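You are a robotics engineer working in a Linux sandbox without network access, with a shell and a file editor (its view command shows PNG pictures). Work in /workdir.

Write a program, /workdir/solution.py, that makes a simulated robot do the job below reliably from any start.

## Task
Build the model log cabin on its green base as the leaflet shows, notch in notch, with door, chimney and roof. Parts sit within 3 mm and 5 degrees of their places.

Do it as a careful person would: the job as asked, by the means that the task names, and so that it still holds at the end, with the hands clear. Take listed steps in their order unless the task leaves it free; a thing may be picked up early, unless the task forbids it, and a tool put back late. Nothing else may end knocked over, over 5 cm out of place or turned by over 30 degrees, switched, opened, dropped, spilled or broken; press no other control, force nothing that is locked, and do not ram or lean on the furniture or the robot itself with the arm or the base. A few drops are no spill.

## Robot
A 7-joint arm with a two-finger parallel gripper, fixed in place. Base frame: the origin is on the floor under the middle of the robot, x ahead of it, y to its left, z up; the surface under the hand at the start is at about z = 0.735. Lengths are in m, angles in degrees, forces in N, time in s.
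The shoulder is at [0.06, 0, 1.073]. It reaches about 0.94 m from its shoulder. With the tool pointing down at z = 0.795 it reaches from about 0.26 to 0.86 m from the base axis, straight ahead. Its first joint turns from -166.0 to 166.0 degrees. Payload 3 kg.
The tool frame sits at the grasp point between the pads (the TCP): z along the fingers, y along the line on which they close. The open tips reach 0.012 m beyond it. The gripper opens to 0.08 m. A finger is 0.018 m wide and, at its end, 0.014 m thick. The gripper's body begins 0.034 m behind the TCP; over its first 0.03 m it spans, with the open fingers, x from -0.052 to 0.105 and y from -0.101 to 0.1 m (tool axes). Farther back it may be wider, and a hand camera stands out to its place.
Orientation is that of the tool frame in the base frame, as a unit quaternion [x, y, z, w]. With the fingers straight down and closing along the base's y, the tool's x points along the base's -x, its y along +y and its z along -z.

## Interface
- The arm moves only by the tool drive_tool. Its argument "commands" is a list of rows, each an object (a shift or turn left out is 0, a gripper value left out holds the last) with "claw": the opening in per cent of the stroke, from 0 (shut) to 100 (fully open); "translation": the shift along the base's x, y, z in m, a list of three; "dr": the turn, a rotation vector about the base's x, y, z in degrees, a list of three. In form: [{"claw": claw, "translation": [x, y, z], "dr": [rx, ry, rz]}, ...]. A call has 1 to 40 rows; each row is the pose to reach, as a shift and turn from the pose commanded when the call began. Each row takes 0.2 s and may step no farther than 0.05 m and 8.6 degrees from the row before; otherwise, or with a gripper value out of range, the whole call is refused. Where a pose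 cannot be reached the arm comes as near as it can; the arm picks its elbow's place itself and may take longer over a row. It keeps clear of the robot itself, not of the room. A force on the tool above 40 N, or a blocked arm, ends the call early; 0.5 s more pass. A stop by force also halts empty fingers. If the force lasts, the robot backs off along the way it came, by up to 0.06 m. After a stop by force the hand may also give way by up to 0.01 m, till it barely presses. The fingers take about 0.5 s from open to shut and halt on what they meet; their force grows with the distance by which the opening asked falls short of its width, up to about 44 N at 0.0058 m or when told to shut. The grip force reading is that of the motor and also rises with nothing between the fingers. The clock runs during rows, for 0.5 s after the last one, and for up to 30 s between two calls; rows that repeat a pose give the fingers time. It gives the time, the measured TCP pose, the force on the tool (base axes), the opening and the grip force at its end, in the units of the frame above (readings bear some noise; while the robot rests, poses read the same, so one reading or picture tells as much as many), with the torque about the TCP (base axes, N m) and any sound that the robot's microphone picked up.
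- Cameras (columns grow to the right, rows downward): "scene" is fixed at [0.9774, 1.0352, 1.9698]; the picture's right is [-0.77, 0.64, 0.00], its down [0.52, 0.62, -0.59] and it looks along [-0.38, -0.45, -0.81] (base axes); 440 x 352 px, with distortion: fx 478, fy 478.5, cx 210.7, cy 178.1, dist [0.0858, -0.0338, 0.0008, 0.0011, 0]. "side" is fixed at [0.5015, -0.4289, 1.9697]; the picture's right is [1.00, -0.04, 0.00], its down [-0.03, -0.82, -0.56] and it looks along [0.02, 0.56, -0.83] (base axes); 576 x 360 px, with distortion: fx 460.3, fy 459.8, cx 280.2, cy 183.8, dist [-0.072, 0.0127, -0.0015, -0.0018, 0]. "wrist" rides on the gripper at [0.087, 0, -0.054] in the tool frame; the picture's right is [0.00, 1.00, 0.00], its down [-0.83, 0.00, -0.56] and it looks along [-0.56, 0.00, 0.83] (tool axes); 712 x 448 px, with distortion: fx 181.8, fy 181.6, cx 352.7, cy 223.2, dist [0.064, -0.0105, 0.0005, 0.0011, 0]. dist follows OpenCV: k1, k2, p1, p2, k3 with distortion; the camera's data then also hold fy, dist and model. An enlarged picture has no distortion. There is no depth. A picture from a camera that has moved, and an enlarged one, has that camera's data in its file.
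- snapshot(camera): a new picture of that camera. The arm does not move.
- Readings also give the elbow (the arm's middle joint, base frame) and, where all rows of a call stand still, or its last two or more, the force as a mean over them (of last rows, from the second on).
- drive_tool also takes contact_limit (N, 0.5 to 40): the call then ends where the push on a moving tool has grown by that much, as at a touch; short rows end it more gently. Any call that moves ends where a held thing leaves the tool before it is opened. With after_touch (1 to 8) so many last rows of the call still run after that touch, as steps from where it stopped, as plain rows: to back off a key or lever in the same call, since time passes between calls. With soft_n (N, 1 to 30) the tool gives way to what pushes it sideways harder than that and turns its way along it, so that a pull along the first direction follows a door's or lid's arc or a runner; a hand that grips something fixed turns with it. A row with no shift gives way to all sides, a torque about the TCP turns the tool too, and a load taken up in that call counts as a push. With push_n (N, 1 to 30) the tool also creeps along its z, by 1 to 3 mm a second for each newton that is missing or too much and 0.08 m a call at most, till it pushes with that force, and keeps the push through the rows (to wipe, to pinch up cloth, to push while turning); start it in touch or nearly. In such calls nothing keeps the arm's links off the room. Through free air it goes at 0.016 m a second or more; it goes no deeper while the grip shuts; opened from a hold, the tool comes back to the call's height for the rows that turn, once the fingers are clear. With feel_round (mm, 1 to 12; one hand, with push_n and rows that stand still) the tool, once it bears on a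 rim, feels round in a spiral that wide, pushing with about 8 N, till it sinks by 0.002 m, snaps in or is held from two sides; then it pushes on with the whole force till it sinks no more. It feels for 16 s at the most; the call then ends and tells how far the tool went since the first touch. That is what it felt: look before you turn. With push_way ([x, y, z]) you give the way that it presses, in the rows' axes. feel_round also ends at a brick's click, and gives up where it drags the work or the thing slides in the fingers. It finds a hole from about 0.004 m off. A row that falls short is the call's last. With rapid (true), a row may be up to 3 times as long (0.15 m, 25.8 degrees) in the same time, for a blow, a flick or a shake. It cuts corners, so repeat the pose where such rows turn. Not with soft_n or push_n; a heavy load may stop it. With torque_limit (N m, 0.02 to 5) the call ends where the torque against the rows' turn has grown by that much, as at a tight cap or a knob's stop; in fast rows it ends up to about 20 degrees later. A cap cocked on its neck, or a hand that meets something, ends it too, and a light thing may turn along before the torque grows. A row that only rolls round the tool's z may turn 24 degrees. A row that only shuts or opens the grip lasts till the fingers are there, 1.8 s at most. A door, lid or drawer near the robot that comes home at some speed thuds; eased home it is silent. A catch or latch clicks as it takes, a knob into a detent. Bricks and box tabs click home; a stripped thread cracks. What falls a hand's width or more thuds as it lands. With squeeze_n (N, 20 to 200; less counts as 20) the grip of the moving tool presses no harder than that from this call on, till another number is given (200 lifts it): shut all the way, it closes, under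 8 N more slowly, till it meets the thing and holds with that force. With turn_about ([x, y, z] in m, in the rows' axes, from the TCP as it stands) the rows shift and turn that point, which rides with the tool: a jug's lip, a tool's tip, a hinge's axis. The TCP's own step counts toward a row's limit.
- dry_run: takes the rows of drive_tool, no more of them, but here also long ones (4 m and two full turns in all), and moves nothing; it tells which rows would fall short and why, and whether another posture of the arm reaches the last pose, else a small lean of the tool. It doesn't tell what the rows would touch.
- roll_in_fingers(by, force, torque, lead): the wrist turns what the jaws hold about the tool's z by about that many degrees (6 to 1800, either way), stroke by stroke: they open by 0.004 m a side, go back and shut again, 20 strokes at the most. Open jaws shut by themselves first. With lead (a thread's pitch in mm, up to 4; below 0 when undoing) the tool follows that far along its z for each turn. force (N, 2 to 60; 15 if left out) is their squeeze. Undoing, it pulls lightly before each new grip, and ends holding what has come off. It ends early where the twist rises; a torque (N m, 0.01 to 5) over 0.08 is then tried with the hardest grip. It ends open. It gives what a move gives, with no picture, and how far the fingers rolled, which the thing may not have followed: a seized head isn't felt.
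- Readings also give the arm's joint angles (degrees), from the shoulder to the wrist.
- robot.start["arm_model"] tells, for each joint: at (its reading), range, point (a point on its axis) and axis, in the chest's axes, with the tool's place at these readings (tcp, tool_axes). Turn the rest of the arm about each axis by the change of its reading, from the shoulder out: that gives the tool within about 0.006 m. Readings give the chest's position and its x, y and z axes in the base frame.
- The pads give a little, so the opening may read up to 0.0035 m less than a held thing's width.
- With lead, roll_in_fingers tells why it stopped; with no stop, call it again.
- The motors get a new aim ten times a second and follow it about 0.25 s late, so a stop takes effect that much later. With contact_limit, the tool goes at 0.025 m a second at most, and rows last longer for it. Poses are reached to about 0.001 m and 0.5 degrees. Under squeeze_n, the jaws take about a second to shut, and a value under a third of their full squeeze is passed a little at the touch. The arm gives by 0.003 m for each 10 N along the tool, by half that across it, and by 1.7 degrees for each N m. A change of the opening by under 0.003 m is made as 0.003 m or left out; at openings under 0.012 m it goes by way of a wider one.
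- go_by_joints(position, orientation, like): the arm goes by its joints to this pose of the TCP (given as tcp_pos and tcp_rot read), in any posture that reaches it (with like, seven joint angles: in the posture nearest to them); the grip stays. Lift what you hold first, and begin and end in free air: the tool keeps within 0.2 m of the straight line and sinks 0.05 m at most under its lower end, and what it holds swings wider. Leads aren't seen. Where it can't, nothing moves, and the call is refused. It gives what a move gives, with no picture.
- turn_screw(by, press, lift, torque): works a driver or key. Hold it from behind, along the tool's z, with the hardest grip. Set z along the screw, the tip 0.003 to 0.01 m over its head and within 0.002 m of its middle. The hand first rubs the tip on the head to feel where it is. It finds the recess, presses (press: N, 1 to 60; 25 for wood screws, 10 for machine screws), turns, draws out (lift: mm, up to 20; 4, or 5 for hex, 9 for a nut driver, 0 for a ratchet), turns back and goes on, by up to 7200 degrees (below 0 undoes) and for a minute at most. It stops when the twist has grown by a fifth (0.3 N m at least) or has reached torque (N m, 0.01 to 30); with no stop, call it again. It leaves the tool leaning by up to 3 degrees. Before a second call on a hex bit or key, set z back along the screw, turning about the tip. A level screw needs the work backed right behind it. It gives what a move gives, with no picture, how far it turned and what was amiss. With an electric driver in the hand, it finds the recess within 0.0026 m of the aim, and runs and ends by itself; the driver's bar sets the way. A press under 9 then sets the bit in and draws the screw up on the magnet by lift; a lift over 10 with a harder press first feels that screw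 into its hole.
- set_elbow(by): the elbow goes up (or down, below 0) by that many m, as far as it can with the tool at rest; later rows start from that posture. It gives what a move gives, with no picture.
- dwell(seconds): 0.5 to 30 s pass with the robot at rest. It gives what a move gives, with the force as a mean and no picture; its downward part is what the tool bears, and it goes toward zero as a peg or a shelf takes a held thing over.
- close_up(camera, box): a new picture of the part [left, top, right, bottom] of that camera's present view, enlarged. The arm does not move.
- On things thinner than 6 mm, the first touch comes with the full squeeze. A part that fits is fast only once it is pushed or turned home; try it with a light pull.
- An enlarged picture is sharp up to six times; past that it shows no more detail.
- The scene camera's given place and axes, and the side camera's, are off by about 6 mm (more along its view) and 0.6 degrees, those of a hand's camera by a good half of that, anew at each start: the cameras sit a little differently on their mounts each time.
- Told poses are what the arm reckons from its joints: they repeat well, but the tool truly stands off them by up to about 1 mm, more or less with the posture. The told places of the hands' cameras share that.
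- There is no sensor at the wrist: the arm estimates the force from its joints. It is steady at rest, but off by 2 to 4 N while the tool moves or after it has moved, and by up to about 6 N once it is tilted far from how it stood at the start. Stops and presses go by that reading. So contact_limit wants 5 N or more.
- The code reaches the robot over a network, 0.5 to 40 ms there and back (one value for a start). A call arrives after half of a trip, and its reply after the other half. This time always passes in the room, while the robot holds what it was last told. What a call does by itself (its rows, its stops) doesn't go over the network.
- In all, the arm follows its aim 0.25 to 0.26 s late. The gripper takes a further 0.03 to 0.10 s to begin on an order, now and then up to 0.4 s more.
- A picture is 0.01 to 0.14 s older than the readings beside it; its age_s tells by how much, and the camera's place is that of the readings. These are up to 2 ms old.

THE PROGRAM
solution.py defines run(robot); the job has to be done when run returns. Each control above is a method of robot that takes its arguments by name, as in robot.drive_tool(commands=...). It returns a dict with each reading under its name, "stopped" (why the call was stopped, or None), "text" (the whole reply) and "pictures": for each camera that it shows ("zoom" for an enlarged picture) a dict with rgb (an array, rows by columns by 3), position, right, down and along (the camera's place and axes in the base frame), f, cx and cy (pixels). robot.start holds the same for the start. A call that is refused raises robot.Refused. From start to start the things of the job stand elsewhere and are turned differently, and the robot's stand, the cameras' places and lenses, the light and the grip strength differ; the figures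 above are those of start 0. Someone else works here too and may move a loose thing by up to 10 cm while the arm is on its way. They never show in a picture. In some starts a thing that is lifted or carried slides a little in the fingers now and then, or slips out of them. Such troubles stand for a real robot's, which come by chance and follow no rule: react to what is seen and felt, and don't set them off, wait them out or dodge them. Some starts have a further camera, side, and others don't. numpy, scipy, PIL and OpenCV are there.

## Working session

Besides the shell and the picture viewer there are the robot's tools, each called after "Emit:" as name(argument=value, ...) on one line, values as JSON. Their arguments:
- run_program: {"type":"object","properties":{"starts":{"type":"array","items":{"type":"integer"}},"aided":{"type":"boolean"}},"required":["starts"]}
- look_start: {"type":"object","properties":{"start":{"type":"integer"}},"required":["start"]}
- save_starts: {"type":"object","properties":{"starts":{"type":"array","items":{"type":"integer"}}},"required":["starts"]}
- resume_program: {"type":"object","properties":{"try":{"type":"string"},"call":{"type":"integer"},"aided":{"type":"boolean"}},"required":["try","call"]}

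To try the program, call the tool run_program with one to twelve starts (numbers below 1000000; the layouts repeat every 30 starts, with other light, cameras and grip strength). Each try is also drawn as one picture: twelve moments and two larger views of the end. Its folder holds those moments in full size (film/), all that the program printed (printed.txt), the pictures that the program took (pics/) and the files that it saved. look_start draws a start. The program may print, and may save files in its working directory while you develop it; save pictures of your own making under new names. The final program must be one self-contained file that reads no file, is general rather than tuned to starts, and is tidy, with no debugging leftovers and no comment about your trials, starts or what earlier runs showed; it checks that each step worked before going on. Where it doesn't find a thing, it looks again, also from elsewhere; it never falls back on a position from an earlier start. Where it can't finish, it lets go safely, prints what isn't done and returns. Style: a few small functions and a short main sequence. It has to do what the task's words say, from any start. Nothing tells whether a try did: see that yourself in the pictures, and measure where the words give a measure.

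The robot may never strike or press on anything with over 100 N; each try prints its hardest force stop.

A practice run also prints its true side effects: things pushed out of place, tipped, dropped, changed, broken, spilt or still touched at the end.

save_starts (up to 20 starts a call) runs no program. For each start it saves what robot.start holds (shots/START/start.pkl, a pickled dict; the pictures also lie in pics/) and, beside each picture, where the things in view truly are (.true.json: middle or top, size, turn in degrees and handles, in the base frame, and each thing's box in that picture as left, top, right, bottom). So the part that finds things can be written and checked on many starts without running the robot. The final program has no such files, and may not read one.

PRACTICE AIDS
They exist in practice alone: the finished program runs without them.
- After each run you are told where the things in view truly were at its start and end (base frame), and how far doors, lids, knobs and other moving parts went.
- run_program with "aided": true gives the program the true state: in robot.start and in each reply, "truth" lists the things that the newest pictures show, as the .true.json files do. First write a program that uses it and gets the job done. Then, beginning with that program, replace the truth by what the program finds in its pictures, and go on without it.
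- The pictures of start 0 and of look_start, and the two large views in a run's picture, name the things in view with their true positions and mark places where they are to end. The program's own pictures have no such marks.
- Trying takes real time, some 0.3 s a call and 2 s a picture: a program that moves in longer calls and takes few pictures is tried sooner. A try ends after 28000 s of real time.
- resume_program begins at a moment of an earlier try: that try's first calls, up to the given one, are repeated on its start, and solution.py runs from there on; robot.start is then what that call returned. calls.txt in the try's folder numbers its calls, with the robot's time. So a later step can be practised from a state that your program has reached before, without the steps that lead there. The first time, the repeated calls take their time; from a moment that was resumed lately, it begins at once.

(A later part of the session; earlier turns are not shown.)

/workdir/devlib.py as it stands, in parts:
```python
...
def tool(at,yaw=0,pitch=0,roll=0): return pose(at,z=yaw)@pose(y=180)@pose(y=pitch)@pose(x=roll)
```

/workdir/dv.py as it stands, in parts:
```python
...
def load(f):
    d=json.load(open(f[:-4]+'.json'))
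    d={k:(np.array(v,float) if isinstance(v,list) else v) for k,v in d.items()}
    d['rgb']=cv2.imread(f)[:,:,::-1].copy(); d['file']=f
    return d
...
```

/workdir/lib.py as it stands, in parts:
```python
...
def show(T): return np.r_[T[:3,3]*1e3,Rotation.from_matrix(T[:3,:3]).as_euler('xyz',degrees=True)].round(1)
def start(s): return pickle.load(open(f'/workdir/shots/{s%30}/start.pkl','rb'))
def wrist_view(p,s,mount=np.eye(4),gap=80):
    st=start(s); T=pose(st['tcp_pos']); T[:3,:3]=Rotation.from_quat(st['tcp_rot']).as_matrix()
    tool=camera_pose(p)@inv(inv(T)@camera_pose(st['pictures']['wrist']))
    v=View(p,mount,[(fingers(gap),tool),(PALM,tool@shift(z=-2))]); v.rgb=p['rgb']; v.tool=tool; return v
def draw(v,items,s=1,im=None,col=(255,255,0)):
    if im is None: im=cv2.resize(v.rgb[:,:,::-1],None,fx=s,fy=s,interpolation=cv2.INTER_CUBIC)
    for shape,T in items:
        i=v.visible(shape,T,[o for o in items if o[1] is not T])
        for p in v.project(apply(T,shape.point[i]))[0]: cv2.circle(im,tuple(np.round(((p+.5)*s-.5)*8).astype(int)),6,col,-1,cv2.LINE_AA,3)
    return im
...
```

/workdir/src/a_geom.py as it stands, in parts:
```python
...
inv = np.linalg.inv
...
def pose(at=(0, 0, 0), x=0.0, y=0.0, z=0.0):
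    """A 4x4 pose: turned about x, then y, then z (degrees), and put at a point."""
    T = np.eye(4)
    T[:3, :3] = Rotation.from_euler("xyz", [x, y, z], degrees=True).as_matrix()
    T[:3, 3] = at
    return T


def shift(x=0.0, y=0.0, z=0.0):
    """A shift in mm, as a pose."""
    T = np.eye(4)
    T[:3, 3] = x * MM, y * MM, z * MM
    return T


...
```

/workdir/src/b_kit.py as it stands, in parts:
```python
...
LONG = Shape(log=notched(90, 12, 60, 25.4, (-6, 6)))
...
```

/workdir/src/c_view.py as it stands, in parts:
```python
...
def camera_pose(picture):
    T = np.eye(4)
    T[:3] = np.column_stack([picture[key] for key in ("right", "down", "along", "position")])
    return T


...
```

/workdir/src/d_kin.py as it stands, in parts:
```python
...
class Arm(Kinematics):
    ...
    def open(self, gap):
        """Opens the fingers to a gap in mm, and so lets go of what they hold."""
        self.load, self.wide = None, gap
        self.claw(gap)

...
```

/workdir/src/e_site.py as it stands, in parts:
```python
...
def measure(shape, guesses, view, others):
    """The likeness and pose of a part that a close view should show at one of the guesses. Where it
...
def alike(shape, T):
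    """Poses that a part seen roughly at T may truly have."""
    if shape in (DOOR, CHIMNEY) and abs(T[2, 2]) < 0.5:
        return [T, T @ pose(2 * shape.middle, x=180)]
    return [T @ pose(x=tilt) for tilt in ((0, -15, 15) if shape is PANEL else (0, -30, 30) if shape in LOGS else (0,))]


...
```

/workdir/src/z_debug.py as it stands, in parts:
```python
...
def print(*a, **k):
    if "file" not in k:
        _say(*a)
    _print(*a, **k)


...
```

```bash
cd /workdir && cat > tmp/m2.py <<'E'
from lib import *
run='065_start244'
calls=[l.split() for l in open(f'runs/{run}/calls.txt') if l.strip()]
cu=[(int(c[0]),float(c[1])) for c in calls if c[-1]=='close_up']
fs=sorted(glob.glob(f'/workdir/runs/{run}/pics/*zoom.png'),key=lambda p:(len(p),p))
print(len(cu),len(fs))
st=start(4); T=pose(st['tcp_pos']); T[:3,:3]=Rotation.from_quat(st['tcp_rot']).as_matrix(); eye=inv(T)@camera_pose(st['pictures']['wrist'])
for i,(c,f) in enumerate(zip(cu,fs)):
    if c[1]>270:
        p=load(f); tool=camera_pose(p)@inv(eye)
        print(i,c,os.path.basename(f),show(tool),'z',tool[:3,2].round(2), 'target',(tool@shift(z=60))[:3,3].round(3))
E
PYTHONPATH=. python tmp/m2.py
```

```text
Traceback (most recent call last):
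  File "/workdir/tmp/m2.py", line 1, in <module>
    from lib import *
  File "/workdir/lib.py", line 2, in <module>
    for f in sorted(glob.glob('/workdir/src/*.py')): exec(compile(open(f).read(),f,'exec'))
                                                     ~~~~^^^^^^^^^^^^^^^^^^^^^^^^^^^^^^^^^^
  File "/workdir/src/a_geom.py", line 13, in <module>
    import cv2
ModuleNotFoundError: No module named 'cv2'
```

```bash
cd /workdir && echo $PYTHONPATH; cp tmp/m2.py t100.py && python t100.py
```

```text
161 161
41 (154, 274.8) 180_zoom.png [ 573.   384.9  816.   179.8   -0.6 -135. ] z [-0.01 -0.   -1.  ] target [0.572 0.385 0.756]
42 (160, 281.2) 186_zoom.png [ 571.7  387.1  850.9 -178.2   -0.1 -135. ] z [ 0.02 -0.02 -1.  ] target [0.573 0.386 0.791]
43 (164, 287.2) 191_zoom.png [ 648.2  189.9  823.  -167.1   -0.   -45.4] z [ 0.16  0.16 -0.97] target [0.658 0.199 0.765]
44 (165, 287.6) 192_zoom.png [ 648.1  190.   823.1 -167.1   -0.   -45.4] z [ 0.16  0.16 -0.97] target [0.658 0.199 0.765]
45 (170, 293.2) 197_zoom.png [ 657.9  197.7  803.3 -168.3    0.2  -45.2] z [ 0.14  0.14 -0.98] target [0.666 0.206 0.745]
46 (176, 306.4) 204_zoom.png [ 486.5  471.3  819.7 -168.8   -0.2 -135.1] z [ 0.13 -0.14 -0.98] target [0.495 0.463 0.761]
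47 (178, 308.1) 206_zoom.png [ 487.9  470.8  820.4 -174.9    0.2 -134.7] z [ 0.07 -0.06 -1.  ] target [0.492 0.467 0.761]
48 (184, 314.5) 212_zoom.png [ 484.4  474.   856.1 -175.5    0.3 -135.2] z [ 0.06 -0.05 -1.  ] target [0.488 0.471 0.796]
49 (188, 320.1) 217_zoom.png [ 281.5  501.7  821.8 -176.3   -0.5  -45.1] z [ 0.05  0.04 -1.  ] target [0.285 0.504 0.762]
50 (189, 320.5) 218_zoom.png [ 281.5  501.7  821.9 -176.3   -0.5  -45.1] z [ 0.05  0.04 -1.  ] target [0.285 0.504 0.762]
51 (194, 327.5) 223_zoom.png [ 314.9  532.7  800.5 -179.6    0.1  -45.1] z [ 0.    0.01 -1.  ] target [0.315 0.533 0.74 ]
52 (198, 335.2) 227_zoom.png [ 561.3  460.2  828.5 -179.6    0.1  -45.1] z [ 0.    0.01 -1.  ] target [0.562 0.461 0.768]
53 (204, 341.7) 234_zoom.png [ 562.   458.7  864.3 -179.1    0.4  -45. ] z [ 0.01  0.02 -1.  ] target [0.562 0.46  0.804]
54 (209, 347.7) 239_zoom.png [253.  471.7 821.  176.5  -0.2 -45.2] z [-0.04 -0.05 -1.  ] target [0.25  0.469 0.761]
55 (210, 348.2) 240_zoom.png [253.  471.7 821.1 176.5  -0.2 -45.1] z [-0.04 -0.05 -1.  ] target [0.251 0.469 0.761]
56 (215, 355.7) 246_zoom.png [ 314.1  533.3  799.2 -179.5    0.3  -45. ] z [ 0.    0.01 -1.  ] target [0.314 0.534 0.739]
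57 (218, 362.2) 249_zoom.png [ 498.3  396.3  828.4 -180.     0.1  -45. ] z [-0.  0. -1.] target [0.498 0.396 0.768]
58 (224, 368.5) 255_zoom.png [ 497.3  395.1  862.8 -179.3   -0.1  -45.5] z [ 0.01  0.01 -1.  ] target [0.498 0.396 0.803]
59 (229, 374.3) 260_zoom.png [ 584.   127.3  820.7 -175.5   -0.9  -44.7] z [ 0.07  0.04 -1.  ] target [0.588 0.13  0.761]
60 (231, 375.7) 263_zoom.png [589.3 130.4 820.  179.    0.  -45.2] z [-0.01 -0.01 -1.  ] target [0.589 0.13  0.76 ]
61 (236, 383.3) 268_zoom.png [ 642.   182.1  799.9 -178.7   -0.3  -45.1] z [ 0.02  0.01 -1.  ] target [0.643 0.183 0.74 ]
62 (240, 394.9) 272_zoom.png [ 572.9  385.2  840.7 -179.7   -0.6 -135.2] z [-0.   -0.01 -1.  ] target [0.573 0.385 0.781]
63 (246, 401.3) 279_zoom.png [ 573.5  386.6  876.4 -179.    -0.2 -134.9] z [ 0.01 -0.01 -1.  ] target [0.574 0.386 0.816]
64 (250, 413.8) 283_zoom.png [ 704.   256.6 1022.4  179.9   -0.3 -158.3] z [-0. -0. -1.] target [0.704 0.257 0.962]
65 (252, 420.8) 286_zoom.png [ 703.4  257.   953.   180.    -0.1 -158.3] z [-0.  0. -1.] target [0.703 0.257 0.893]
66 (255, 426.5) 289_zoom.png [ 727.8  268.8  932.6  179.9   -0.1 -158.3] z [-0.  0. -1.] target [0.728 0.269 0.873]
67 (259, 434.7) 293_zoom.png [ 489.   385.  1022.6 -179.9    0.3 -135.1] z [ 0.  0. -1.] target [0.489 0.385 0.963]
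68 (263, 449.9) 298_zoom.png [ 696.   301.3  832.4 -174.7  -44.5  -49.1] z [ 0.53 -0.47 -0.71] target [0.728 0.273 0.79 ]
69 (266, 452.7) 301_zoom.png [ 696.6  303.4  831.7 -179.4  -44.8  -45.3] z [ 0.5  -0.49 -0.71] target [0.727 0.274 0.789]
70 (271, 458.5) 306_zoom.png [727.2 273.8 828.8 179.6 -45.1 -44.8] z [ 0.5  -0.5  -0.71] target [0.757 0.244 0.786]
71 (276, 469.1) 311_zoom.png [641.1 175.7 855.1 179.9  44.1 -44.9] z [-0.49  0.49 -0.72] target [0.611 0.205 0.812]
72 (282, 475.1) 318_zoom.png [670.2 145.7 874.7 179.8  44.1 -44.9] z [-0.5   0.49 -0.72] target [0.64  0.175 0.832]
73 (287, 484.0) 323_zoom.png [651.9 326.4 824.9 166.3 -14.2 -39.8] z [ 0.03 -0.33 -0.94] target [0.654 0.306 0.768]
74 (291, 489.9) 327_zoom.png [631.7 331.8 816.8 174.  -29.7 -40.3] z [ 0.31 -0.4  -0.86] target [0.65  0.308 0.765]
75 (293, 493.3) 329_zoom.png [633.2 334.  817.5 172.5 -29.8 -39.9] z [ 0.29 -0.42 -0.86] target [0.651 0.309 0.766]
76 (298, 499.8) 335_zoom.png [647.2 304.6 805.2 170.  -29.9 -38.6] z [ 0.28 -0.44 -0.85] target [0.664 0.278 0.754]
77 (302, 507.9) 339_zoom.png [431.2 422.9 847.7 131.  -21.3  67.7] z [ 0.79 -0.07 -0.61] target [0.479 0.419 0.811]
78 (308, 514.5) 345_zoom.png [382.1 427.  860.1 130.7 -21.3  67.2] z [ 0.79 -0.07 -0.61] target [0.43  0.423 0.824]
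79 (313, 521.1) 350_zoom.png [ 496.1  461.7  875.9  164.6   -0.6 -134.4] z [-0.2   0.18 -0.96] target [0.484 0.472 0.818]
80 (318, 527.2) 356_zoom.png [ 486.   471.1  858.8  164.4   -0.3 -133.7] z [-0.2   0.18 -0.96] target [0.474 0.482 0.801]
81 (321, 530.1) 359_zoom.png [ 487.1  470.9  840.8 -176.3   -0.4 -135.2] z [ 0.04 -0.05 -1.  ] target [0.49  0.468 0.781]
82 (327, 536.4) 365_zoom.png [ 487.3  472.7  877.  -178.2   -0.5 -134.7] z [ 0.02 -0.03 -1.  ] target [0.488 0.471 0.817]
83 (331, 542.0) 369_zoom.png [ 354.2  573.8  821.2 -179.    -0.6  -45.4] z [ 0.02  0.   -1.  ] target [0.355 0.574 0.761]
84 (332, 542.4) 370_zoom.png [ 354.3  573.8  820.8 -179.    -0.6  -45.4] z [ 0.02  0.   -1.  ] target [0.355 0.574 0.761]
85 (337, 548.3) 375_zoom.png [356.4 574.6 799.9 179.7   0.  -44.9] z [-0. -0. -1.] target [0.356 0.574 0.74 ]
86 (340, 554.8) 379_zoom.png [562.4 459.6 852.9 179.7  -0.1 -45.3] z [-0. -0. -1.] target [0.562 0.459 0.793]
87 (346, 561.7) 385_zoom.png [563.5 460.9 888.7 179.3  -0.3 -45.4] z [-0.   -0.01 -1.  ] target [0.563 0.46  0.829]
88 (352, 571.9) 391_zoom.png [433.3 708.4 814.  174.6 -15.1  38. ] z [ 0.26  0.09 -0.96] target [0.449 0.714 0.756]
89 (357, 584.0) 396_zoom.png [ 425.9  686.4 1022.8  179.7    0.2 -118. ] z [-0.  0. -1.] target [0.426 0.687 0.963]
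90 (359, 589.0) 399_zoom.png [ 426.2  685.8  953.   179.7    0.1 -117.9] z [-0.  0. -1.] target [0.426 0.686 0.893]
91 (362, 595.2) 402_zoom.png [ 489.   384.8 1023.3  179.8   -0.1 -134.9] z [-0.  0. -1.] target [0.489 0.385 0.963]
92 (367, 605.3) 407_zoom.png [433.5 707.  812.6 175.1 -14.9  38.4] z [ 0.25  0.09 -0.96] target [0.449 0.713 0.755]
93 (370, 609.5) 410_zoom.png [426.1 701.2 805.7 177.7 -29.6  38.2] z [ 0.41  0.27 -0.87] target [0.451 0.718 0.754]
94 (379, 623.4) 420_zoom.png [ 423.2  666.2 1022.8  179.8   -0.2 -118.7] z [-0. -0. -1.] target [0.423 0.666 0.963]
95 (382, 629.9) 423_zoom.png [ 432.7  684.3  932.4 -179.7   -0.  -118.7] z [ 0. -0. -1.] target [0.433 0.684 0.872]
96 (386, 636.5) 427_zoom.png [ 489.   385.2 1023.7 -180.    -0.1 -135.2] z [-0. -0. -1.] target [0.489 0.385 0.964]
97 (390, 645.5) 431_zoom.png [ 436.4  705.   812.8 -177.2  -15.2   30.2] z [ 0.2   0.17 -0.96] target [0.449 0.715 0.755]
98 (399, 659.6) 441_zoom.png [ 421.1  664.  1022.6 -179.9    0.1 -118.6] z [ 0. -0. -1.] target [0.421 0.664 0.963]
99 (402, 665.5) 444_zoom.png [ 435.4  682.7  932.3 -180.     0.  -118.8] z [ 0. -0. -1.] target [0.435 0.683 0.872]
100 (405, 671.4) 447_zoom.png [ 488.7  385.1 1023.4  180.    -0.1 -135.2] z [-0. -0. -1.] target [0.489 0.385 0.963]
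101 (408, 675.8) 450_zoom.png [ 262.3  639.9 1132.2 -180.    -0.1 -165.2] z [-0. -0. -1.] target [0.262 0.64  1.072]
102 (409, 675.9) 451_zoom.png [ 262.3  639.9 1132.5  180.    -0.1 -165.2] z [-0. -0. -1.] target [0.262 0.64  1.073]
103 (413, 680.2) 455_zoom.png [ 749.7  149.8 1132.8 -179.9    0.   135. ] z [-0. -0. -1.] target [0.75  0.15  1.073]
104 (414, 680.2) 456_zoom.png [ 750.1  149.9 1132.7 -179.9   -0.   134.9] z [-0. -0. -1.] target [0.75  0.15  1.073]
105 (417, 682.9) 459_zoom.png [ 502.4  399.  1133.3 -180.     0.1  135. ] z [ 0. -0. -1.] target [0.502 0.399 1.073]
106 (418, 683.0) 460_zoom.png [ 502.4  399.  1133.4 -180.     0.1  135. ] z [ 0. -0. -1.] target [0.502 0.399 1.073]
107 (421, 710.4) 464_zoom.png [ 235.4  629.7  935.2  179.9    0.1 -105.4] z [-0.  0. -1.] target [0.235 0.63  0.875]
108 (424, 716.9) 467_zoom.png [ 436.6  682.7  932.4 -179.7   -0.  -119.3] z [ 0. -0. -1.] target [0.437 0.683 0.872]
109 (427, 727.3) 470_zoom.png [ 425.5  696.5  806.1 -178.3  -30.    30.3] z [ 0.42  0.28 -0.87] target [0.45  0.713 0.754]
110 (436, 741.9) 479_zoom.png [ 422.5  659.8 1022.5 -179.9   -0.1 -118.7] z [ 0. -0. -1.] target [0.423 0.66  0.963]
111 (439, 747.9) 483_zoom.png [ 436.3  681.4  932.7 -179.9    0.  -119.1] z [ 0. -0. -1.] target [0.436 0.681 0.873]
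112 (442, 754.4) 486_zoom.png [ 488.3  386.  1022.2 -179.9   -0.1 -134.8] z [-0. -0. -1.] target [0.488 0.386 0.962]
113 (447, 765.1) 491_zoom.png [438.2 708.  813.1 174.7 -15.   33.4] z [ 0.27  0.07 -0.96] target [0.454 0.712 0.755]
114 (450, 769.5) 494_zoom.png [426.6 696.2 805.4 178.1 -29.9  33.1] z [ 0.44  0.24 -0.87] target [0.453 0.711 0.753]
115 (452, 772.3) 496_zoom.png [426.7 696.2 805.2 177.7 -29.6  33.3] z [ 0.43  0.24 -0.87] target [0.453 0.71  0.753]
116 (461, 786.0) 505_zoom.png [ 424.6  657.3 1023.   180.     0.1 -119.1] z [ 0.  0. -1.] target [0.425 0.657 0.963]
117 (464, 791.8) 509_zoom.png [ 440.8  677.9  932.7 -180.     0.1 -119.5] z [ 0.  0. -1.] target [0.441 0.678 0.873]
118 (468, 798.6) 513_zoom.png [ 488.5  384.9 1022.4  179.9   -0.1 -135. ] z [-0. -0. -1.] target [0.488 0.385 0.962]
119 (473, 808.2) 518_zoom.png [434.4 691.  807.3 177.5 -29.8  34.6] z [ 0.43  0.25 -0.87] target [0.46  0.706 0.755]
120 (476, 812.0) 521_zoom.png [ 435.3  689.2  807.4 -179.4  -29.7   33.4] z [ 0.41  0.28 -0.87] target [0.46  0.706 0.755]
121 (478, 814.9) 523_zoom.png [435.  689.6 806.3 179.3 -29.6  34.1] z [ 0.42  0.27 -0.87] target [0.46  0.706 0.754]
122 (487, 828.3) 532_zoom.png [ 431.   652.9 1022.8 -179.8   -0.1 -119.6] z [ 0. -0. -1.] target [0.431 0.653 0.963]
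123 (489, 833.2) 535_zoom.png [ 434.5  680.2  935.2 -179.9   -0.1 -119. ] z [ 0. -0. -1.] target [0.435 0.68  0.875]
124 (492, 838.9) 538_zoom.png [ 487.3  384.5 1022.8 -179.9   -0.1 -134.9] z [-0. -0. -1.] target [0.487 0.384 0.963]
125 (497, 848.5) 543_zoom.png [ 430.8  689.   806.6 -179.7  -30.    34.8] z [ 0.41  0.29 -0.87] target [0.455 0.706 0.755]
126 (506, 862.3) 552_zoom.png [ 426.5  655.6 1022.6  179.9   -0.2 -119.4] z [-0. -0. -1.] target [0.426 0.655 0.963]
127 (508, 867.2) 554_zoom.png [ 436.4  678.7  935.5  179.9   -0.3 -119.3] z [-0. -0. -1.] target [0.436 0.679 0.876]
128 (511, 873.3) 557_zoom.png [ 488.3  385.  1023.1  179.8   -0.1 -134.8] z [-0.  0. -1.] target [0.488 0.385 0.963]
129 (516, 883.0) 563_zoom.png [432.7 687.5 806.3 178.1 -30.2  37.1] z [ 0.42  0.28 -0.86] target [0.458 0.704 0.754]
130 (525, 896.7) 572_zoom.png [ 430.   653.3 1022.7 -179.8   -0.  -119.4] z [ 0. -0. -1.] target [0.43  0.653 0.963]
131 (528, 902.4) 575_zoom.png [ 437.3  677.7  932.7  179.8   -0.2 -118.9] z [-0.01 -0.   -1.  ] target [0.437 0.678 0.873]
132 (532, 909.5) 579_zoom.png [ 488.7  384.7 1023.2 -179.9   -0.1 -134.9] z [ 0. -0. -1.] target [0.489 0.385 0.963]
133 (535, 913.5) 582_zoom.png [ 227.9  605.  1132.9  180.    -0.  -135.2] z [-0. -0. -1.] target [0.228 0.605 1.073]
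134 (536, 913.6) 583_zoom.png [ 228.   604.9 1132.9  180.    -0.  -135.2] z [-0. -0. -1.] target [0.228 0.605 1.073]
135 (540, 918.7) 587_zoom.png [ 713.   116.1 1132.9  179.9    0.  -135.2] z [-0.  0. -1.] target [0.713 0.116 1.073]
136 (541, 918.7) 588_zoom.png [ 712.7  116.2 1133.   180.    -0.  -135.2] z [-0.  0. -1.] target [0.713 0.116 1.073]
137 (544, 922.1) 591_zoom.png [ 466.7  363.4 1132.4 -180.     0.  -135.1] z [ 0. -0. -1.] target [0.467 0.363 1.072]
138 (545, 922.2) 592_zoom.png [ 466.9  363.3 1132.3 -180.    -0.  -135.1] z [ 0. -0. -1.] target [0.467 0.363 1.072]
139 (549, 953.1) 597_zoom.png [ 235.5  631.1  932.1 -180.     0.1 -105.7] z [ 0.  0. -1.] target [0.236 0.631 0.872]
140 (551, 958.0) 599_zoom.png [ 436.9  677.5  932.7  179.7   -0.2 -119.2] z [-0.01 -0.   -1.  ] target [0.437 0.678 0.873]
141 (555, 965.8) 603_zoom.png [ 437.8  678.8 1022.4  179.8   -0.1 -119.1] z [-0. -0. -1.] target [0.438 0.679 0.962]
142 (557, 970.4) 605_zoom.png [ 437.3  678.4  952.9  179.8   -0.1 -119.1] z [-0. -0. -1.] target [0.437 0.678 0.893]
143 (559, 974.2) 607_zoom.png [ 437.2  677.7  935.5  179.8   -0.1 -119.1] z [-0. -0. -1.] target [0.437 0.678 0.875]
144 (562, 980.0) 610_zoom.png [ 488.5  385.2 1023.2 -179.8    0.1 -135.1] z [ 0. -0. -1.] target [0.489 0.385 0.963]
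145 (566, 987.3) 614_zoom.png [ 437.2  678.3 1022.8  179.8   -0.3 -119.3] z [-0. -0. -1.] target [0.437 0.678 0.963]
146 (568, 992.0) 616_zoom.png [ 438.2  678.7  953.3  179.8   -0.2 -119.4] z [-0. -0. -1.] target [0.438 0.679 0.893]
147 (571, 996.9) 619_zoom.png [ 437.2  678.4  932.1 -179.7   -0.1 -118.9] z [ 0. -0. -1.] target [0.437 0.678 0.872]
148 (575, 1003.8) 624_zoom.png [ 488.9  384.9 1022.7 -179.9   -0.1 -135.1] z [ 0. -0. -1.] target [0.489 0.385 0.963]
149 (579, 1011.0) 628_zoom.png [ 437.5  679.2 1022.8  179.9    0.  -119.3] z [-0.  0. -1.] target [0.437 0.679 0.963]
150 (581, 1015.7) 630_zoom.png [ 437.8  679.   953.1  179.9   -0.1 -119.3] z [-0. -0. -1.] target [0.438 0.679 0.893]
151 (584, 1020.5) 633_zoom.png [ 437.7  678.1  932.8 -179.8    0.  -119. ] z [ 0. -0. -1.] target [0.438 0.678 0.873]
152 (588, 1027.4) 637_zoom.png [ 488.2  385.4 1022.7 -179.9    0.1 -135. ] z [ 0. -0. -1.] target [0.488 0.385 0.963]
153 (592, 1034.7) 641_zoom.png [ 437.1  678.8 1022.1  180.    -0.  -119.1] z [-0. -0. -1.] target [0.437 0.679 0.962]
154 (594, 1039.5) 643_zoom.png [ 437.7  678.7  952.6  179.9   -0.  -119.2] z [-0.  0. -1.] target [0.438 0.679 0.893]
155 (596, 1043.7) 645_zoom.png [ 437.1  677.8  933.4  179.9   -0.  -119.1] z [-0.  0. -1.] target [0.437 0.678 0.873]
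156 (599, 1050.9) 648_zoom.png [ 488.3  385.5 1022.5 -180.     0.  -134.8] z [ 0. -0. -1.] target [0.488 0.385 0.962]
157 (603, 1059.3) 653_zoom.png [ 436.9  678.  1023.1 -179.9    0.2 -119.4] z [ 0.  0. -1.] target [0.437 0.678 0.963]
158 (605, 1064.5) 655_zoom.png [ 437.3  677.9  952.6 -179.9    0.  -119. ] z [ 0. -0. -1.] target [0.437 0.678 0.893]
159 (607, 1068.5) 657_zoom.png [ 437.1  678.   935.7 -179.9    0.1 -119. ] z [ 0. -0. -1.] target [0.437 0.678 0.876]
160 (610, 1074.6) 660_zoom.png [ 488.4  385.1 1023.1 -179.8   -0.1 -135. ] z [ 0. -0. -1.] target [0.489 0.385 0.963]
```

```bash
cd /workdir && cat src/a_geom.py | sed -n 40,204p; cat > t101.py <<'E'
from lib import *
run='065_start244'
fs=sorted(glob.glob(f'/workdir/runs/{run}/pics/*zoom.png'),key=lambda p:(len(p),p))
ims=[]
for i in (88,93,97,109,115,121,125,129):
    v=wrist_view(load(fs[i]),4,gap=39)
    g=pose((.492,.788,.747),z=60 if i<110 else 65)
    sc,T=measure(LONG,alike(LONG,g),v,())
    print(i,round(sc,2),show(T),'grip in part',show(inv(T)@v.tool@shift(z=60)))
    ims.append(cv2.resize(draw(v,[(LONG,T)]),None,fx=420/max(v.rgb.shape),fy=420/max(v.rgb.shape)))
W=np.zeros((840,1680,3),np.uint8)
for k,im in enumerate(ims): W[k//4*420:k//4*420+im.shape[0],k%4*420:k%4*420+im.shape[1]]=im
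cv2.imwrite('tmp/a.png',W)
E
python t101.py
```

```text
def nudge(step):
    """The pose of a shift and a rotation vector (radians)."""
    T = np.eye(4)
    T[:3, :3] = cv2.Rodrigues(np.asarray(step[3:6], float))[0]
    T[:3, 3] = step[:3]
    return T


def turn(A, B):
    """The rotation vector (degrees, base axes) that leads from one pose to another."""
    return Rotation.from_matrix(B[:3, :3] @ A[:3, :3].T).as_rotvec(degrees=True)


def near(A, B, distance, angle):
    """Whether two poses agree within so many mm and degrees."""
    return norm((A - B)[:3, 3]) < distance * MM and norm(turn(A, B)) < angle


def straight(A, B, stride):
    """Poses on the straight way from A to B, at most a stride apart."""
    step = np.r_[(B - A)[:3, 3], np.radians(turn(A, B))]
    count, pivot = int(max(norm(step[:3]) / stride, norm(step[3:]) / 0.1)) + 1, pose(A[:3, 3])
    return [pivot @ nudge(step * (k + 1) / count) @ inv(pivot) @ A for k in range(count)]


def apply(T, points):
    return points @ T[:3, :3].T + T[:3, 3]


def unit(v):
    return v / np.maximum(norm(v, axis=-1, keepdims=True), 1e-12)


def block(x, y, z):
    """The corners of a box given by its spans in mm."""
    return np.array(list(itertools.product(x, y, z))) * MM


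def bevelled(x, y, z, width, height):
    """A box whose edges at the second z are bevelled."""
    narrow = [np.add(span, (width, -width)) for span in (x, y)]
    return np.vstack([block(x, y, (z[0], z[1] - height * np.sign(z[1] - z[0]))), block(*narrow, z[1:])])


def slab(outline, thickness):
    """An outline of (x, z) in mm, drawn out along y."""
    return np.array([(x, y, z) for x, z in outline for y in (-thickness / 2, thickness / 2)]) * MM


def rod(x, radius, z):
    """A round piece along x, cut flat to the span z."""
    lo, hi = np.arcsin(np.clip(np.array(z) / radius, -1, 1))
    angles = np.linspace(lo, hi, 1 + round((hi - lo) / np.pi * 12))
    return np.array([(end, side * radius * np.cos(a), radius * np.sin(a))
                     for end in x for side in (-1, 1) for a in angles]) * MM


def notched(half, radius, notch, width, cut, rest=(-99, 99)):
    """A log along x with notches at +-notch, where only the span of z named by cut is left."""
    ends = [-half, -notch - width / 2, -notch + width / 2, notch - width / 2, notch + width / 2, half]
    return [rod(ends[i:i + 2], radius, cut if i % 2 else rest) for i in range(5)]


def moved(T, solids):
    return [apply(T, corners) for corners in solids]


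def mirrored(*solids):
    """The solids and their copies half a turn about z."""
    return [*solids, *moved(pose(z=180), solids)]


class Shape:
    """A union of convex solids, given as lists of corner points under the names of their paints."""

    def __init__(self, **paints):
        self.paints, self.planes, samples, names = paints, [], [], []
        for name, solids in paints.items():
            hulls = [ConvexHull(corners) for corners in solids]
            planes = [np.unique(h.equations.round(7), axis=0) for h in hulls]
            samples.append(self.bare(np.vstack([self.edge_samples(h) for h in hulls]), planes))
            names += [name] * len(samples[-1])
            self.planes += planes
        self.point, self.tangent, self.n1, self.n2 = np.vstack(samples).transpose(1, 0, 2)
        self.paint = np.array([list(PAINTS).index(name) for name in names])
        self.sharp = np.sum(self.n1 * self.n2, axis=1) < 0.9
        self.inner = self.point - 3 * MM * unit(self.n1 + self.n2)
        self.corners = np.vstack([corners for solids in paints.values() for corners in solids])
        self.low, self.high = self.corners.min(0), self.corners.max(0)
        self.middle, self.radius = (self.low + self.high) / 2, norm(self.high - self.low) / 2

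    @staticmethod
    def edge_samples(hull):
        """Rows of (point, tangent, the two faces' normals) along the edges of a hull."""
        rows = []
        for i, (triangle, neighbours) in enumerate(zip(hull.simplices, hull.neighbors)):
            for k, j in enumerate(neighbours):
                n1, n2 = hull.equations[[i, j], :3]
                a, b = hull.points[np.delete(triangle, k)]
                if i < j and n1 @ n2 < 0.9999:
                    count = int(norm(b - a) / (2.5 * MM)) + 1
                    along = a + (b - a) * (np.arange(count)[:, None] + 0.5) / count
                    rows.append(np.stack(np.broadcast_arrays(along, unit(b - a), n1, n2), axis=1))
        return np.vstack(rows)

    def bare(self, edges, planes):
        """The samples that are still edges, outer or inner ones, when the solids are joined."""
        point, _, n1, n2 = edges.transpose(1, 0, 2)
        out, side = 0.2 * MM * unit(n1 + n2), 0.2 * MM * unit(n1 - n2)
        first, second, both = (self.distance(point + probe, planes) > 0
                               for probe in (0.35 * out + side, 0.35 * out - side, 2 * out))
        edges[~first, 2] *= -1
        edges[~second, 3] *= -1
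        return edges[first & second | (first ^ second) & ~both]

    def distance(self, points, planes=None):
        """About how far points (in the shape's frame) lie outside it; below 0 inside."""
        return np.min([(points @ p[:, :3].T + p[:, 3]).max(-1) for p in planes or self.planes], axis=0)

    def hides(self, points, eye):
        """Which points (in the shape's frame) it hides from the eye."""
        hidden = np.zeros(len(points), bool)
        for p in self.planes:
            outside = points @ p[:, :3].T + p[:, 3] + 0.15 * MM
            slope = (eye - points) @ p[:, :3].T + 1e-12
            cut = -outside / slope
            hidden |= np.where(slope < 0, cut, 0).max(1).clip(0) < np.where(slope > 0, cut, 1).min(1).clip(None, 1)
        return hidden

    def outline(self, eye):
        """Indices of the edge samples that show from the eye (in the shape's frame)."""
        facing1, facing2 = (np.sum(n * (eye - self.point), axis=1) > 0 for n in (self.n1, self.n2))
        index = np.flatnonzero((facing1 ^ facing2) | (facing1 & self.sharp))
        return index[~self.hides(self.point[index], eye)]


def touches(a, A, b, B, margin):
    """Whether shape a at pose A comes within the margin of shape b at pose B."""
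    middle = (A[:3, :3] @ a.middle + A[:3, 3] - B[:3, 3]) @ B[:3, :3]
    if (abs(middle - b.middle) > b.high - b.middle + a.radius + margin).any():
        return False
    for one, other, T in ((a, b, inv(B) @ A), (b, a, inv(A) @ B)):
        if (abs(apply(T, one.middle) - other.middle) - abs(T[:3, :3]) @ (one.high - one.middle) > other.high - other.middle + margin).any():
            return False
        points = apply(T, one.point)
        points = points[np.all((points > other.low - margin) & (points < other.high + margin), axis=1)]
        if len(points) and other.distance(points).min() < margin:
            return True
    return False


def resting(shape, T):
    """The shape turned as by T, with its middle over the origin and its lowest point at z = 0."""
    return pose(-np.r_[apply(T, shape.middle)[:2], apply(T, shape.corners)[:, 2].min()]) @ T


# How well the a and b of a Lab colour suit each paint: 0 or less not at all, 1 or more fully.
PAINTS = {
    "log": lambda a, b: np.minimum((a - 5) / 10, (b - 0.6 * a) / 6),
    "red": lambda a, b: np.minimum((a - 10) / 10, (1.3 * a - b) / 6),
    "green": lambda a, b: (-a - 3) / 6,
    "pale": lambda a, b: np.minimum((b - 2) / 8, (0.62 * b - a + 3) / 6),
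    "grey": lambda a, b: (28 - np.hypot(a, b)) / 10,
    "any": lambda a, b: np.ones_like(a),
}
88 0.75 [481.7 790.8 743.9  45.3  -0.1  67. ] grip in part [-83.9   8.8   9.  128.  -31.   -9.7]
93 0.74 [482.3 791.4 744.1  45.5   0.1  67.1] grip in part [-80.2   6.8   6.4 122.8 -40.3   4.5]
97 0.7 [489.2 790.1 744.2  68.3  -0.2  60.8] grip in part [-85.1   9.9   5.1 109.  -33.5   4.1]
109 0.69 [493.1 788.9 743.5  84.1  -0.2  61. ] grip in part [-87.   10.9   0.5  80.8 -29.4  31. ]
115 0.64 [494.2 787.3 743.1  89.3  -0.2  62.1] grip in part [-87.3  10.2  -0.6  73.2 -25.2  32.4]
121 0.65 [499.  783.6 743.7 -64.1  -0.   63.5] grip in part [ -87.3   -9.3    4.7 -128.2    9.7  -39.8]
125 0.69 [492.  786.3 743.6  75.4  -0.1  65.1] grip in part [-87.9  10.7   3.2  88.5 -33.3  26.5]
129 0.68 [494.2 784.5 743.6  82.   -0.2  66.1] grip in part [-88.2  11.1   1.   80.1 -29.   29.9]
```

View /workdir/tmp/a.png

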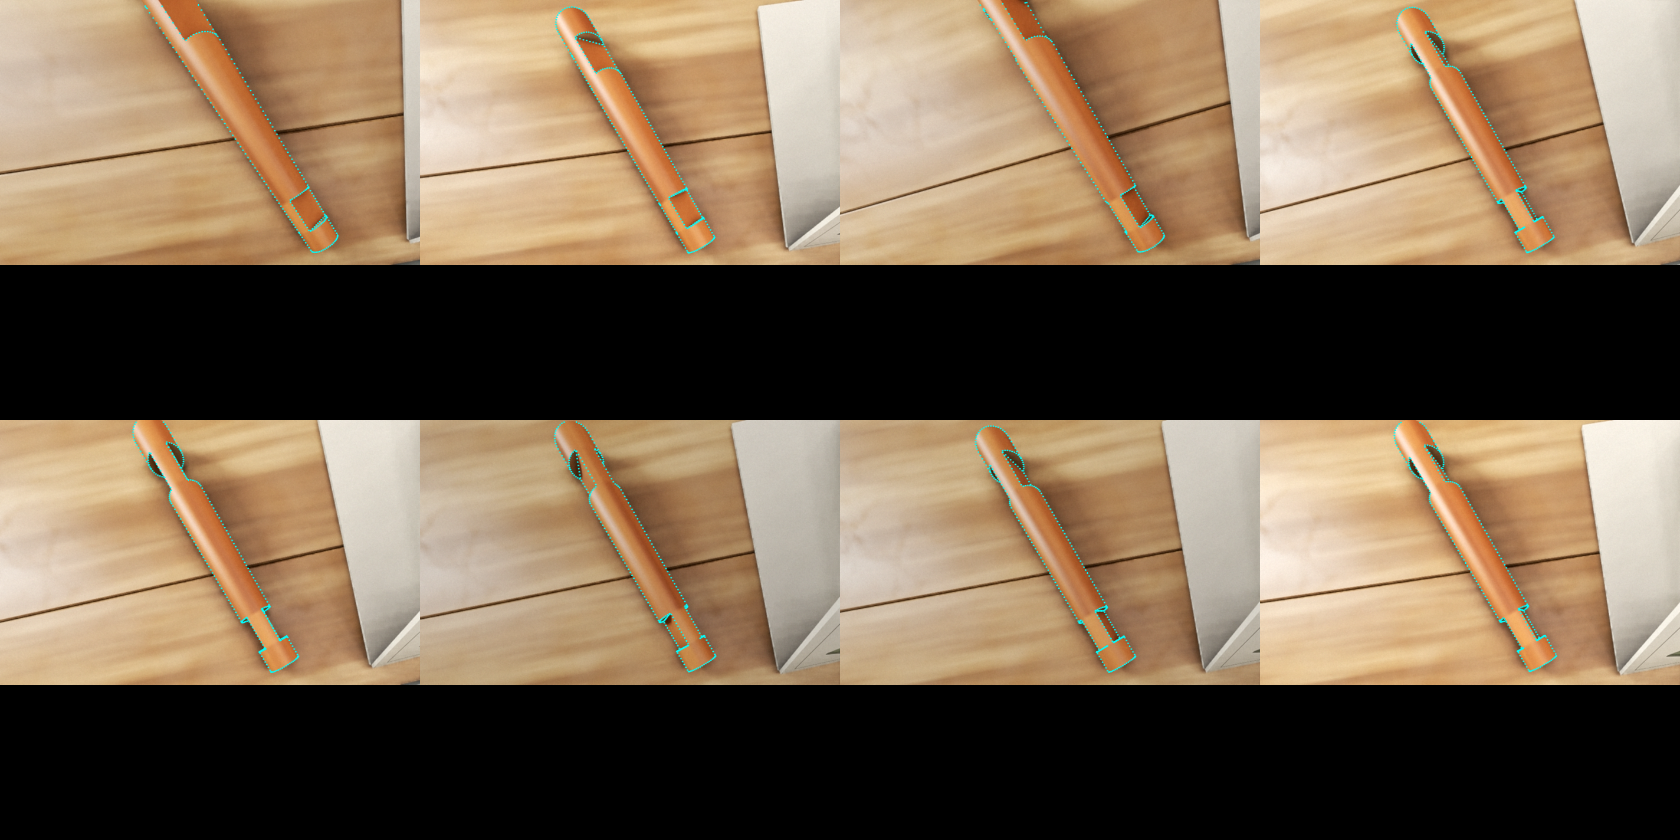

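```bash
cd /workdir && sed -n '368,380p' runs/065_start244/calls.txt; cat src/[a-g]_*.py > solution.py; cat >> solution.py <<'E'

def run(robot):
    s = robot.start
    print({k: s[k] for k in ("t", "tcp_pos", "tcp_rot", "contact_force", "finger_gap", "grasp_force", "joint angles", "stopped") if k in s})
    for g in (39, 20.5, 20.5, 15, 0):
        r = robot.drive_tool(commands=[{"claw": g / 0.8}])
        print(g, r["finger_gap"], r["grasp_force"], r["contact_force"], r["tcp_pos"])
        robot.close_up(camera="wrist", box=[150, 60, 560, 400])
E
```

```text
368 608.5 s go_by_joints
369 609.5 s drive_tool
370 609.5 s close_up
371 610.8 s drive_tool
372 612.9 s drive_tool
373 614.1 s drive_tool
374 615.0 s drive_tool
375 616.5 s drive_tool
376 617.6 s drive_tool
377 619.4 s drive_tool
378 623.4 s go_by_joints
379 623.4 s close_up
380 629.0 s go_by_joints
```

Emit:
resume_program(try="065_start244", call=373)

```text
start 244: the program ran to its end; ended at 619 s after 10 calls; force stops 0; side effects: cabin long5 is still touched; picture: runs/066_start244/film.png
truly, at the start (base frame, m): model cabin base middle [0.541, 0.418, 0.759], turned -45.0 degrees; long toy log middle [0.25, 0.469, 0.756], turned -45.0 degrees; long toy log middle [0.285, 0.504, 0.756], turned -45.0 degrees; short toy log middle [0.589, 0.129, 0.756], turned -45.0 degrees; short toy log middle [0.624, 0.165, 0.756], turned -45.0 degrees; long toy log middle [0.32, 0.54, 0.756], turned -45.0 degrees; long toy log middle [0.356, 0.575, 0.756], turned -45.0 degrees; short toy log middle [0.66, 0.2, 0.756], turned -45.0 degrees; short toy log middle [0.695, 0.235, 0.756], turned -45.0 degrees; long toy log middle [0.391, 0.61, 0.756], turned -45.0 degrees; long toy log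 middle [0.411, 0.749, 0.751], turned 165.0 degrees; toy gable middle [0.73, 0.271, 0.775], turned -45.0 degrees; toy roof panel middle [0.118, 0.674, 0.752], turned 110.0 degrees; toy gable middle [0.766, 0.306, 0.775], turned -45.0 degrees; toy roof panel middle [0.806, 0.077, 0.752], turned -50.0 degrees; toy ridge pole middle [0.366, 0.26, 0.743], turned -40.0 degrees
truly, at the end (base frame, m): model cabin base middle [0.541, 0.418, 0.759], turned -45.0 degrees; long toy log middle [0.499, 0.396, 0.799], turned -45.0 degrees; long toy log middle [0.562, 0.46, 0.799], turned -45.0 degrees; short toy log middle [0.574, 0.386, 0.811], turned -135.0 degrees; short toy log middle [0.573, 0.386, 0.787], turned -135.0 degrees; long toy log middle [0.499, 0.396, 0.774], turned -45.0 degrees; long toy log middle [0.563, 0.46, 0.823], turned -45.0 degrees; short toy log middle [0.488, 0.471, 0.787], turned -135.0 degrees; short toy log middle [0.488, 0.471, 0.811], turned 45.0 degrees; long toy log middle [0.563, 0.46, 0.774], turned -45.0 degrees; long toy log middle [0.515, 0.766, 0.747], turned 36.0 degrees; toy gable middle [0.631, 0.185, 0.827], turned -102.0 degrees; toy roof panel middle [0.118, 0.674, 0.752], turned 110.0 degrees; toy gable middle [0.766, 0.306, 0.775], turned -45.0 degrees; toy roof panel middle [0.806, 0.077, 0.752], turned -50.0 degrees; toy ridge pole middle [0.236, 0.631, 0.752], turned -135.0 degrees
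{'t': 614.1, 'tcp_pos': [0.4516, 0.7188, 0.7551], 'tcp_rot': [0.918, 0.309, 0.235, -0.08], 'contact_force': [-2.2, 0.7, 0.1], 'finger_gap': 0.0271, 'grasp_force': 37.7, 'joint angles': [64.8, 67.1, -4.8, 67.9, -22.9, 20.6, -133.5], 'stopped': None}
39 0.0389 0.0 [-2.1, 0.6, 0.1] [0.4517, 0.7188, 0.7551]
20.5 0.0228 22.3 [-1.4, 1.5, 0.3] [0.4517, 0.7188, 0.7553]
20.5 0.0228 21.9 [-1.1, 1.4, 0.4] [0.4517, 0.7188, 0.7553]
15 0.0224 37.5 [-1.5, 1.3, -0.3] [0.4516, 0.7187, 0.7553]
0 0.0224 38.3 [-1.6, 1.3, -0.3] [0.4516, 0.7187, 0.7553]
```

```bash
cd /workdir && cat src/[a-g]_*.py > solution.py; cat >> solution.py <<'E'

def run(robot):
    s = robot.start
    print(s["finger_gap"], s["grasp_force"])
    for _ in range(3):
        r = robot.dwell(seconds=0.5)
        print('dwell', r["finger_gap"], r["grasp_force"], r["contact_force"])
    for g in (20.5, 20.5, 31, 20.5, 31, 20.5, 31, 20.5, 39, 20.5, 39, 20.5):
        r = robot.drive_tool(commands=[{"claw": g / 0.8}])
        print(g, r["finger_gap"], r["grasp_force"], r["contact_force"], r["tcp_pos"])
E
```

```text
(no output)
```

Emit:
resume_program(try="065_start244", call=373)

```text
start 244: the program ran to its end; ended at 628 s after 15 calls; force stops 0; side effects: cabin long5 is still touched; picture: runs/067_start244/film.png
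truly, at the start (base frame, m): model cabin base middle [0.541, 0.418, 0.759], turned -45.0 degrees; long toy log middle [0.25, 0.469, 0.756], turned -45.0 degrees; long toy log middle [0.285, 0.504, 0.756], turned -45.0 degrees; short toy log middle [0.589, 0.129, 0.756], turned -45.0 degrees; short toy log middle [0.624, 0.165, 0.756], turned -45.0 degrees; long toy log middle [0.32, 0.54, 0.756], turned -45.0 degrees; long toy log middle [0.356, 0.575, 0.756], turned -45.0 degrees; short toy log middle [0.66, 0.2, 0.756], turned -45.0 degrees; short toy log middle [0.695, 0.235, 0.756], turned -45.0 degrees; long toy log middle [0.391, 0.61, 0.756], turned -45.0 degrees; long toy log middle [0.411, 0.749, 0.751], turned 165.0 degrees; toy gable middle [0.73, 0.271, 0.775], turned -45.0 degrees; toy roof panel middle [0.118, 0.674, 0.752], turned 110.0 degrees; toy gable middle [0.766, 0.306, 0.775], turned -45.0 degrees; toy roof panel middle [0.806, 0.077, 0.752], turned -50.0 degrees; toy ridge pole middle [0.366, 0.26, 0.743], turned -40.0 degrees
truly, at the end (base frame, m): model cabin base middle [0.541, 0.418, 0.759], turned -45.0 degrees; long toy log middle [0.499, 0.396, 0.799], turned -45.0 degrees; long toy log middle [0.562, 0.46, 0.799], turned -45.0 degrees; short toy log middle [0.574, 0.386, 0.811], turned -135.0 degrees; short toy log middle [0.573, 0.386, 0.787], turned -135.0 degrees; long toy log middle [0.499, 0.396, 0.774], turned -45.0 degrees; long toy log middle [0.563, 0.46, 0.823], turned -45.0 degrees; short toy log middle [0.488, 0.471, 0.787], turned -135.0 degrees; short toy log middle [0.488, 0.471, 0.811], turned 45.0 degrees; long toy log middle [0.563, 0.46, 0.774], turned -45.0 degrees; long toy log middle [0.52, 0.767,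 0.747], turned 36.0 degrees; toy gable middle [0.631, 0.185, 0.827], turned -102.0 degrees; toy roof panel middle [0.118, 0.674, 0.752], turned 110.0 degrees; toy gable middle [0.766, 0.306, 0.775], turned -45.0 degrees; toy roof panel middle [0.806, 0.077, 0.752], turned -50.0 degrees; toy ridge pole middle [0.236, 0.631, 0.752], turned -135.0 degrees
0.0271 37.7
dwell 0.0271 37.5 [-2.2, 0.7, 0.1]
dwell 0.0271 37.4 [-2.2, 0.7, 0.1]
dwell 0.0271 37.5 [-2.2, 0.6, 0.1]
20.5 0.0271 37.5 [-2.2, 0.7, 0.1] [0.4516, 0.7188, 0.7551]
20.5 0.0271 37.4 [-2.2, 0.7, 0.1] [0.4516, 0.7188, 0.755]
31 0.031 0.0 [-2.1, 0.6, 0.1] [0.4516, 0.7188, 0.7551]
20.5 0.0224 22.0 [-1.8, 1.7, -0.8] [0.4514, 0.7188, 0.755]
31 0.0307 0.0 [-2.0, 1.8, -0.9] [0.4521, 0.7186, 0.7552]
20.5 0.0228 18.5 [-1.9, 1.8, -0.7] [0.4521, 0.7187, 0.7552]
31 0.0307 0.1 [-1.9, 1.7, -0.9] [0.4521, 0.7186, 0.7552]
20.5 0.0231 18.1 [-1.9, 1.7, -0.8] [0.4522, 0.7185, 0.7551]
39 0.0389 0.2 [-2.0, 1.8, -0.9] [0.4521, 0.7185, 0.7551]
20.5 0.0224 17.3 [-2.0, 1.9, -0.8] [0.4522, 0.7185, 0.7552]
39 0.0386 0.0 [-1.9, 1.8, -0.9] [0.4522, 0.7184, 0.7552]
20.5 0.0228 18.3 [-1.9, 1.8, -0.9] [0.4522, 0.7184, 0.7551]
```

Emit:
resume_program(try="065_start244", call=430)

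```text
start 244: the program ran to its end; ended at 747 s after 15 calls; force stops 0; side effects: cabin long5 is still touched; picture: runs/068_start244/film.png
truly, at the start (base frame, m): model cabin base middle [0.541, 0.418, 0.759], turned -45.0 degrees; long toy log middle [0.25, 0.469, 0.756], turned -45.0 degrees; long toy log middle [0.285, 0.504, 0.756], turned -45.0 degrees; short toy log middle [0.589, 0.129, 0.756], turned -45.0 degrees; short toy log middle [0.624, 0.165, 0.756], turned -45.0 degrees; long toy log middle [0.32, 0.54, 0.756], turned -45.0 degrees; long toy log middle [0.356, 0.575, 0.756], turned -45.0 degrees; short toy log middle [0.66, 0.2, 0.756], turned -45.0 degrees; short toy log middle [0.695, 0.235, 0.756], turned -45.0 degrees; long toy log middle [0.391, 0.61, 0.756], turned -45.0 degrees; long toy log middle [0.411, 0.749, 0.751], turned 165.0 degrees; toy gable middle [0.73, 0.271, 0.775], turned -45.0 degrees; toy roof panel middle [0.118, 0.674, 0.752], turned 110.0 degrees; toy gable middle [0.766, 0.306, 0.775], turned -45.0 degrees; toy roof panel middle [0.806, 0.077, 0.752], turned -50.0 degrees; toy ridge pole middle [0.366, 0.26, 0.743], turned -40.0 degrees
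truly, at the end (base frame, m): model cabin base middle [0.541, 0.418, 0.759], turned -45.0 degrees; long toy log middle [0.499, 0.396, 0.799], turned -45.0 degrees; long toy log middle [0.562, 0.46, 0.799], turned -45.0 degrees; short toy log middle [0.574, 0.386, 0.811], turned -135.0 degrees; short toy log middle [0.573, 0.386, 0.787], turned -135.0 degrees; long toy log middle [0.499, 0.396, 0.774], turned -45.0 degrees; long toy log middle [0.563, 0.46, 0.823], turned -45.0 degrees; short toy log middle [0.488, 0.471, 0.787], turned -135.0 degrees; short toy log middle [0.488, 0.471, 0.811], turned 45.0 degrees; long toy log middle [0.563, 0.46, 0.774], turned -45.0 degrees; long toy log middle [0.495, 0.788, 0.747], turned 62.0 degrees; toy gable middle [0.631, 0.185, 0.827], turned -102.0 degrees; toy roof panel middle [0.118, 0.674, 0.752], turned 110.0 degrees; toy gable middle [0.766, 0.306, 0.775], turned -45.0 degrees; toy roof panel middle [0.806, 0.077, 0.752], turned -50.0 degrees; toy ridge pole middle [0.236, 0.631, 0.752], turned -135.0 degrees
0.0274 38.2
dwell 0.0274 38.1 [-2.0, 1.2, -1.2]
dwell 0.0271 38.2 [-2.0, 1.1, -1.1]
dwell 0.0271 38.3 [-2.1, 1.1, -1.2]
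20.5 0.0271 38.6 [-2.1, 1.1, -1.1] [0.4512, 0.7122, 0.754]
20.5 0.0271 38.5 [-2.1, 1.1, -1.2] [0.4512, 0.7122, 0.754]
31 0.0314 0.0 [-2.1, 1.1, -1.3] [0.4512, 0.7122, 0.7539]
20.5 0.0274 38.4 [-2.2, 1.2, -1.2] [0.4512, 0.7122, 0.7538]
31 0.0314 0.0 [-2.1, 1.1, -1.2] [0.4512, 0.7122, 0.7538]
20.5 0.0274 38.5 [-2.1, 1.2, -1.4] [0.4512, 0.7122, 0.7537]
31 0.0314 0.1 [-2.2, 1.1, -1.3] [0.4512, 0.7121, 0.7537]
20.5 0.0274 38.5 [-2.2, 1.2, -1.2] [0.4511, 0.7122, 0.7536]
39 0.0393 0.1 [-2.1, 1.1, -1.3] [0.4511, 0.7121, 0.7536]
20.5 0.0274 38.2 [-2.1, 1.2, -1.2] [0.4512, 0.7121, 0.7535]
39 0.0393 0.1 [-2.1, 1.1, -1.3] [0.4511, 0.7121, 0.7535]
20.5 0.0274 38.3 [-2.2, 1.1, -1.3] [0.4511, 0.7121, 0.7535]
```

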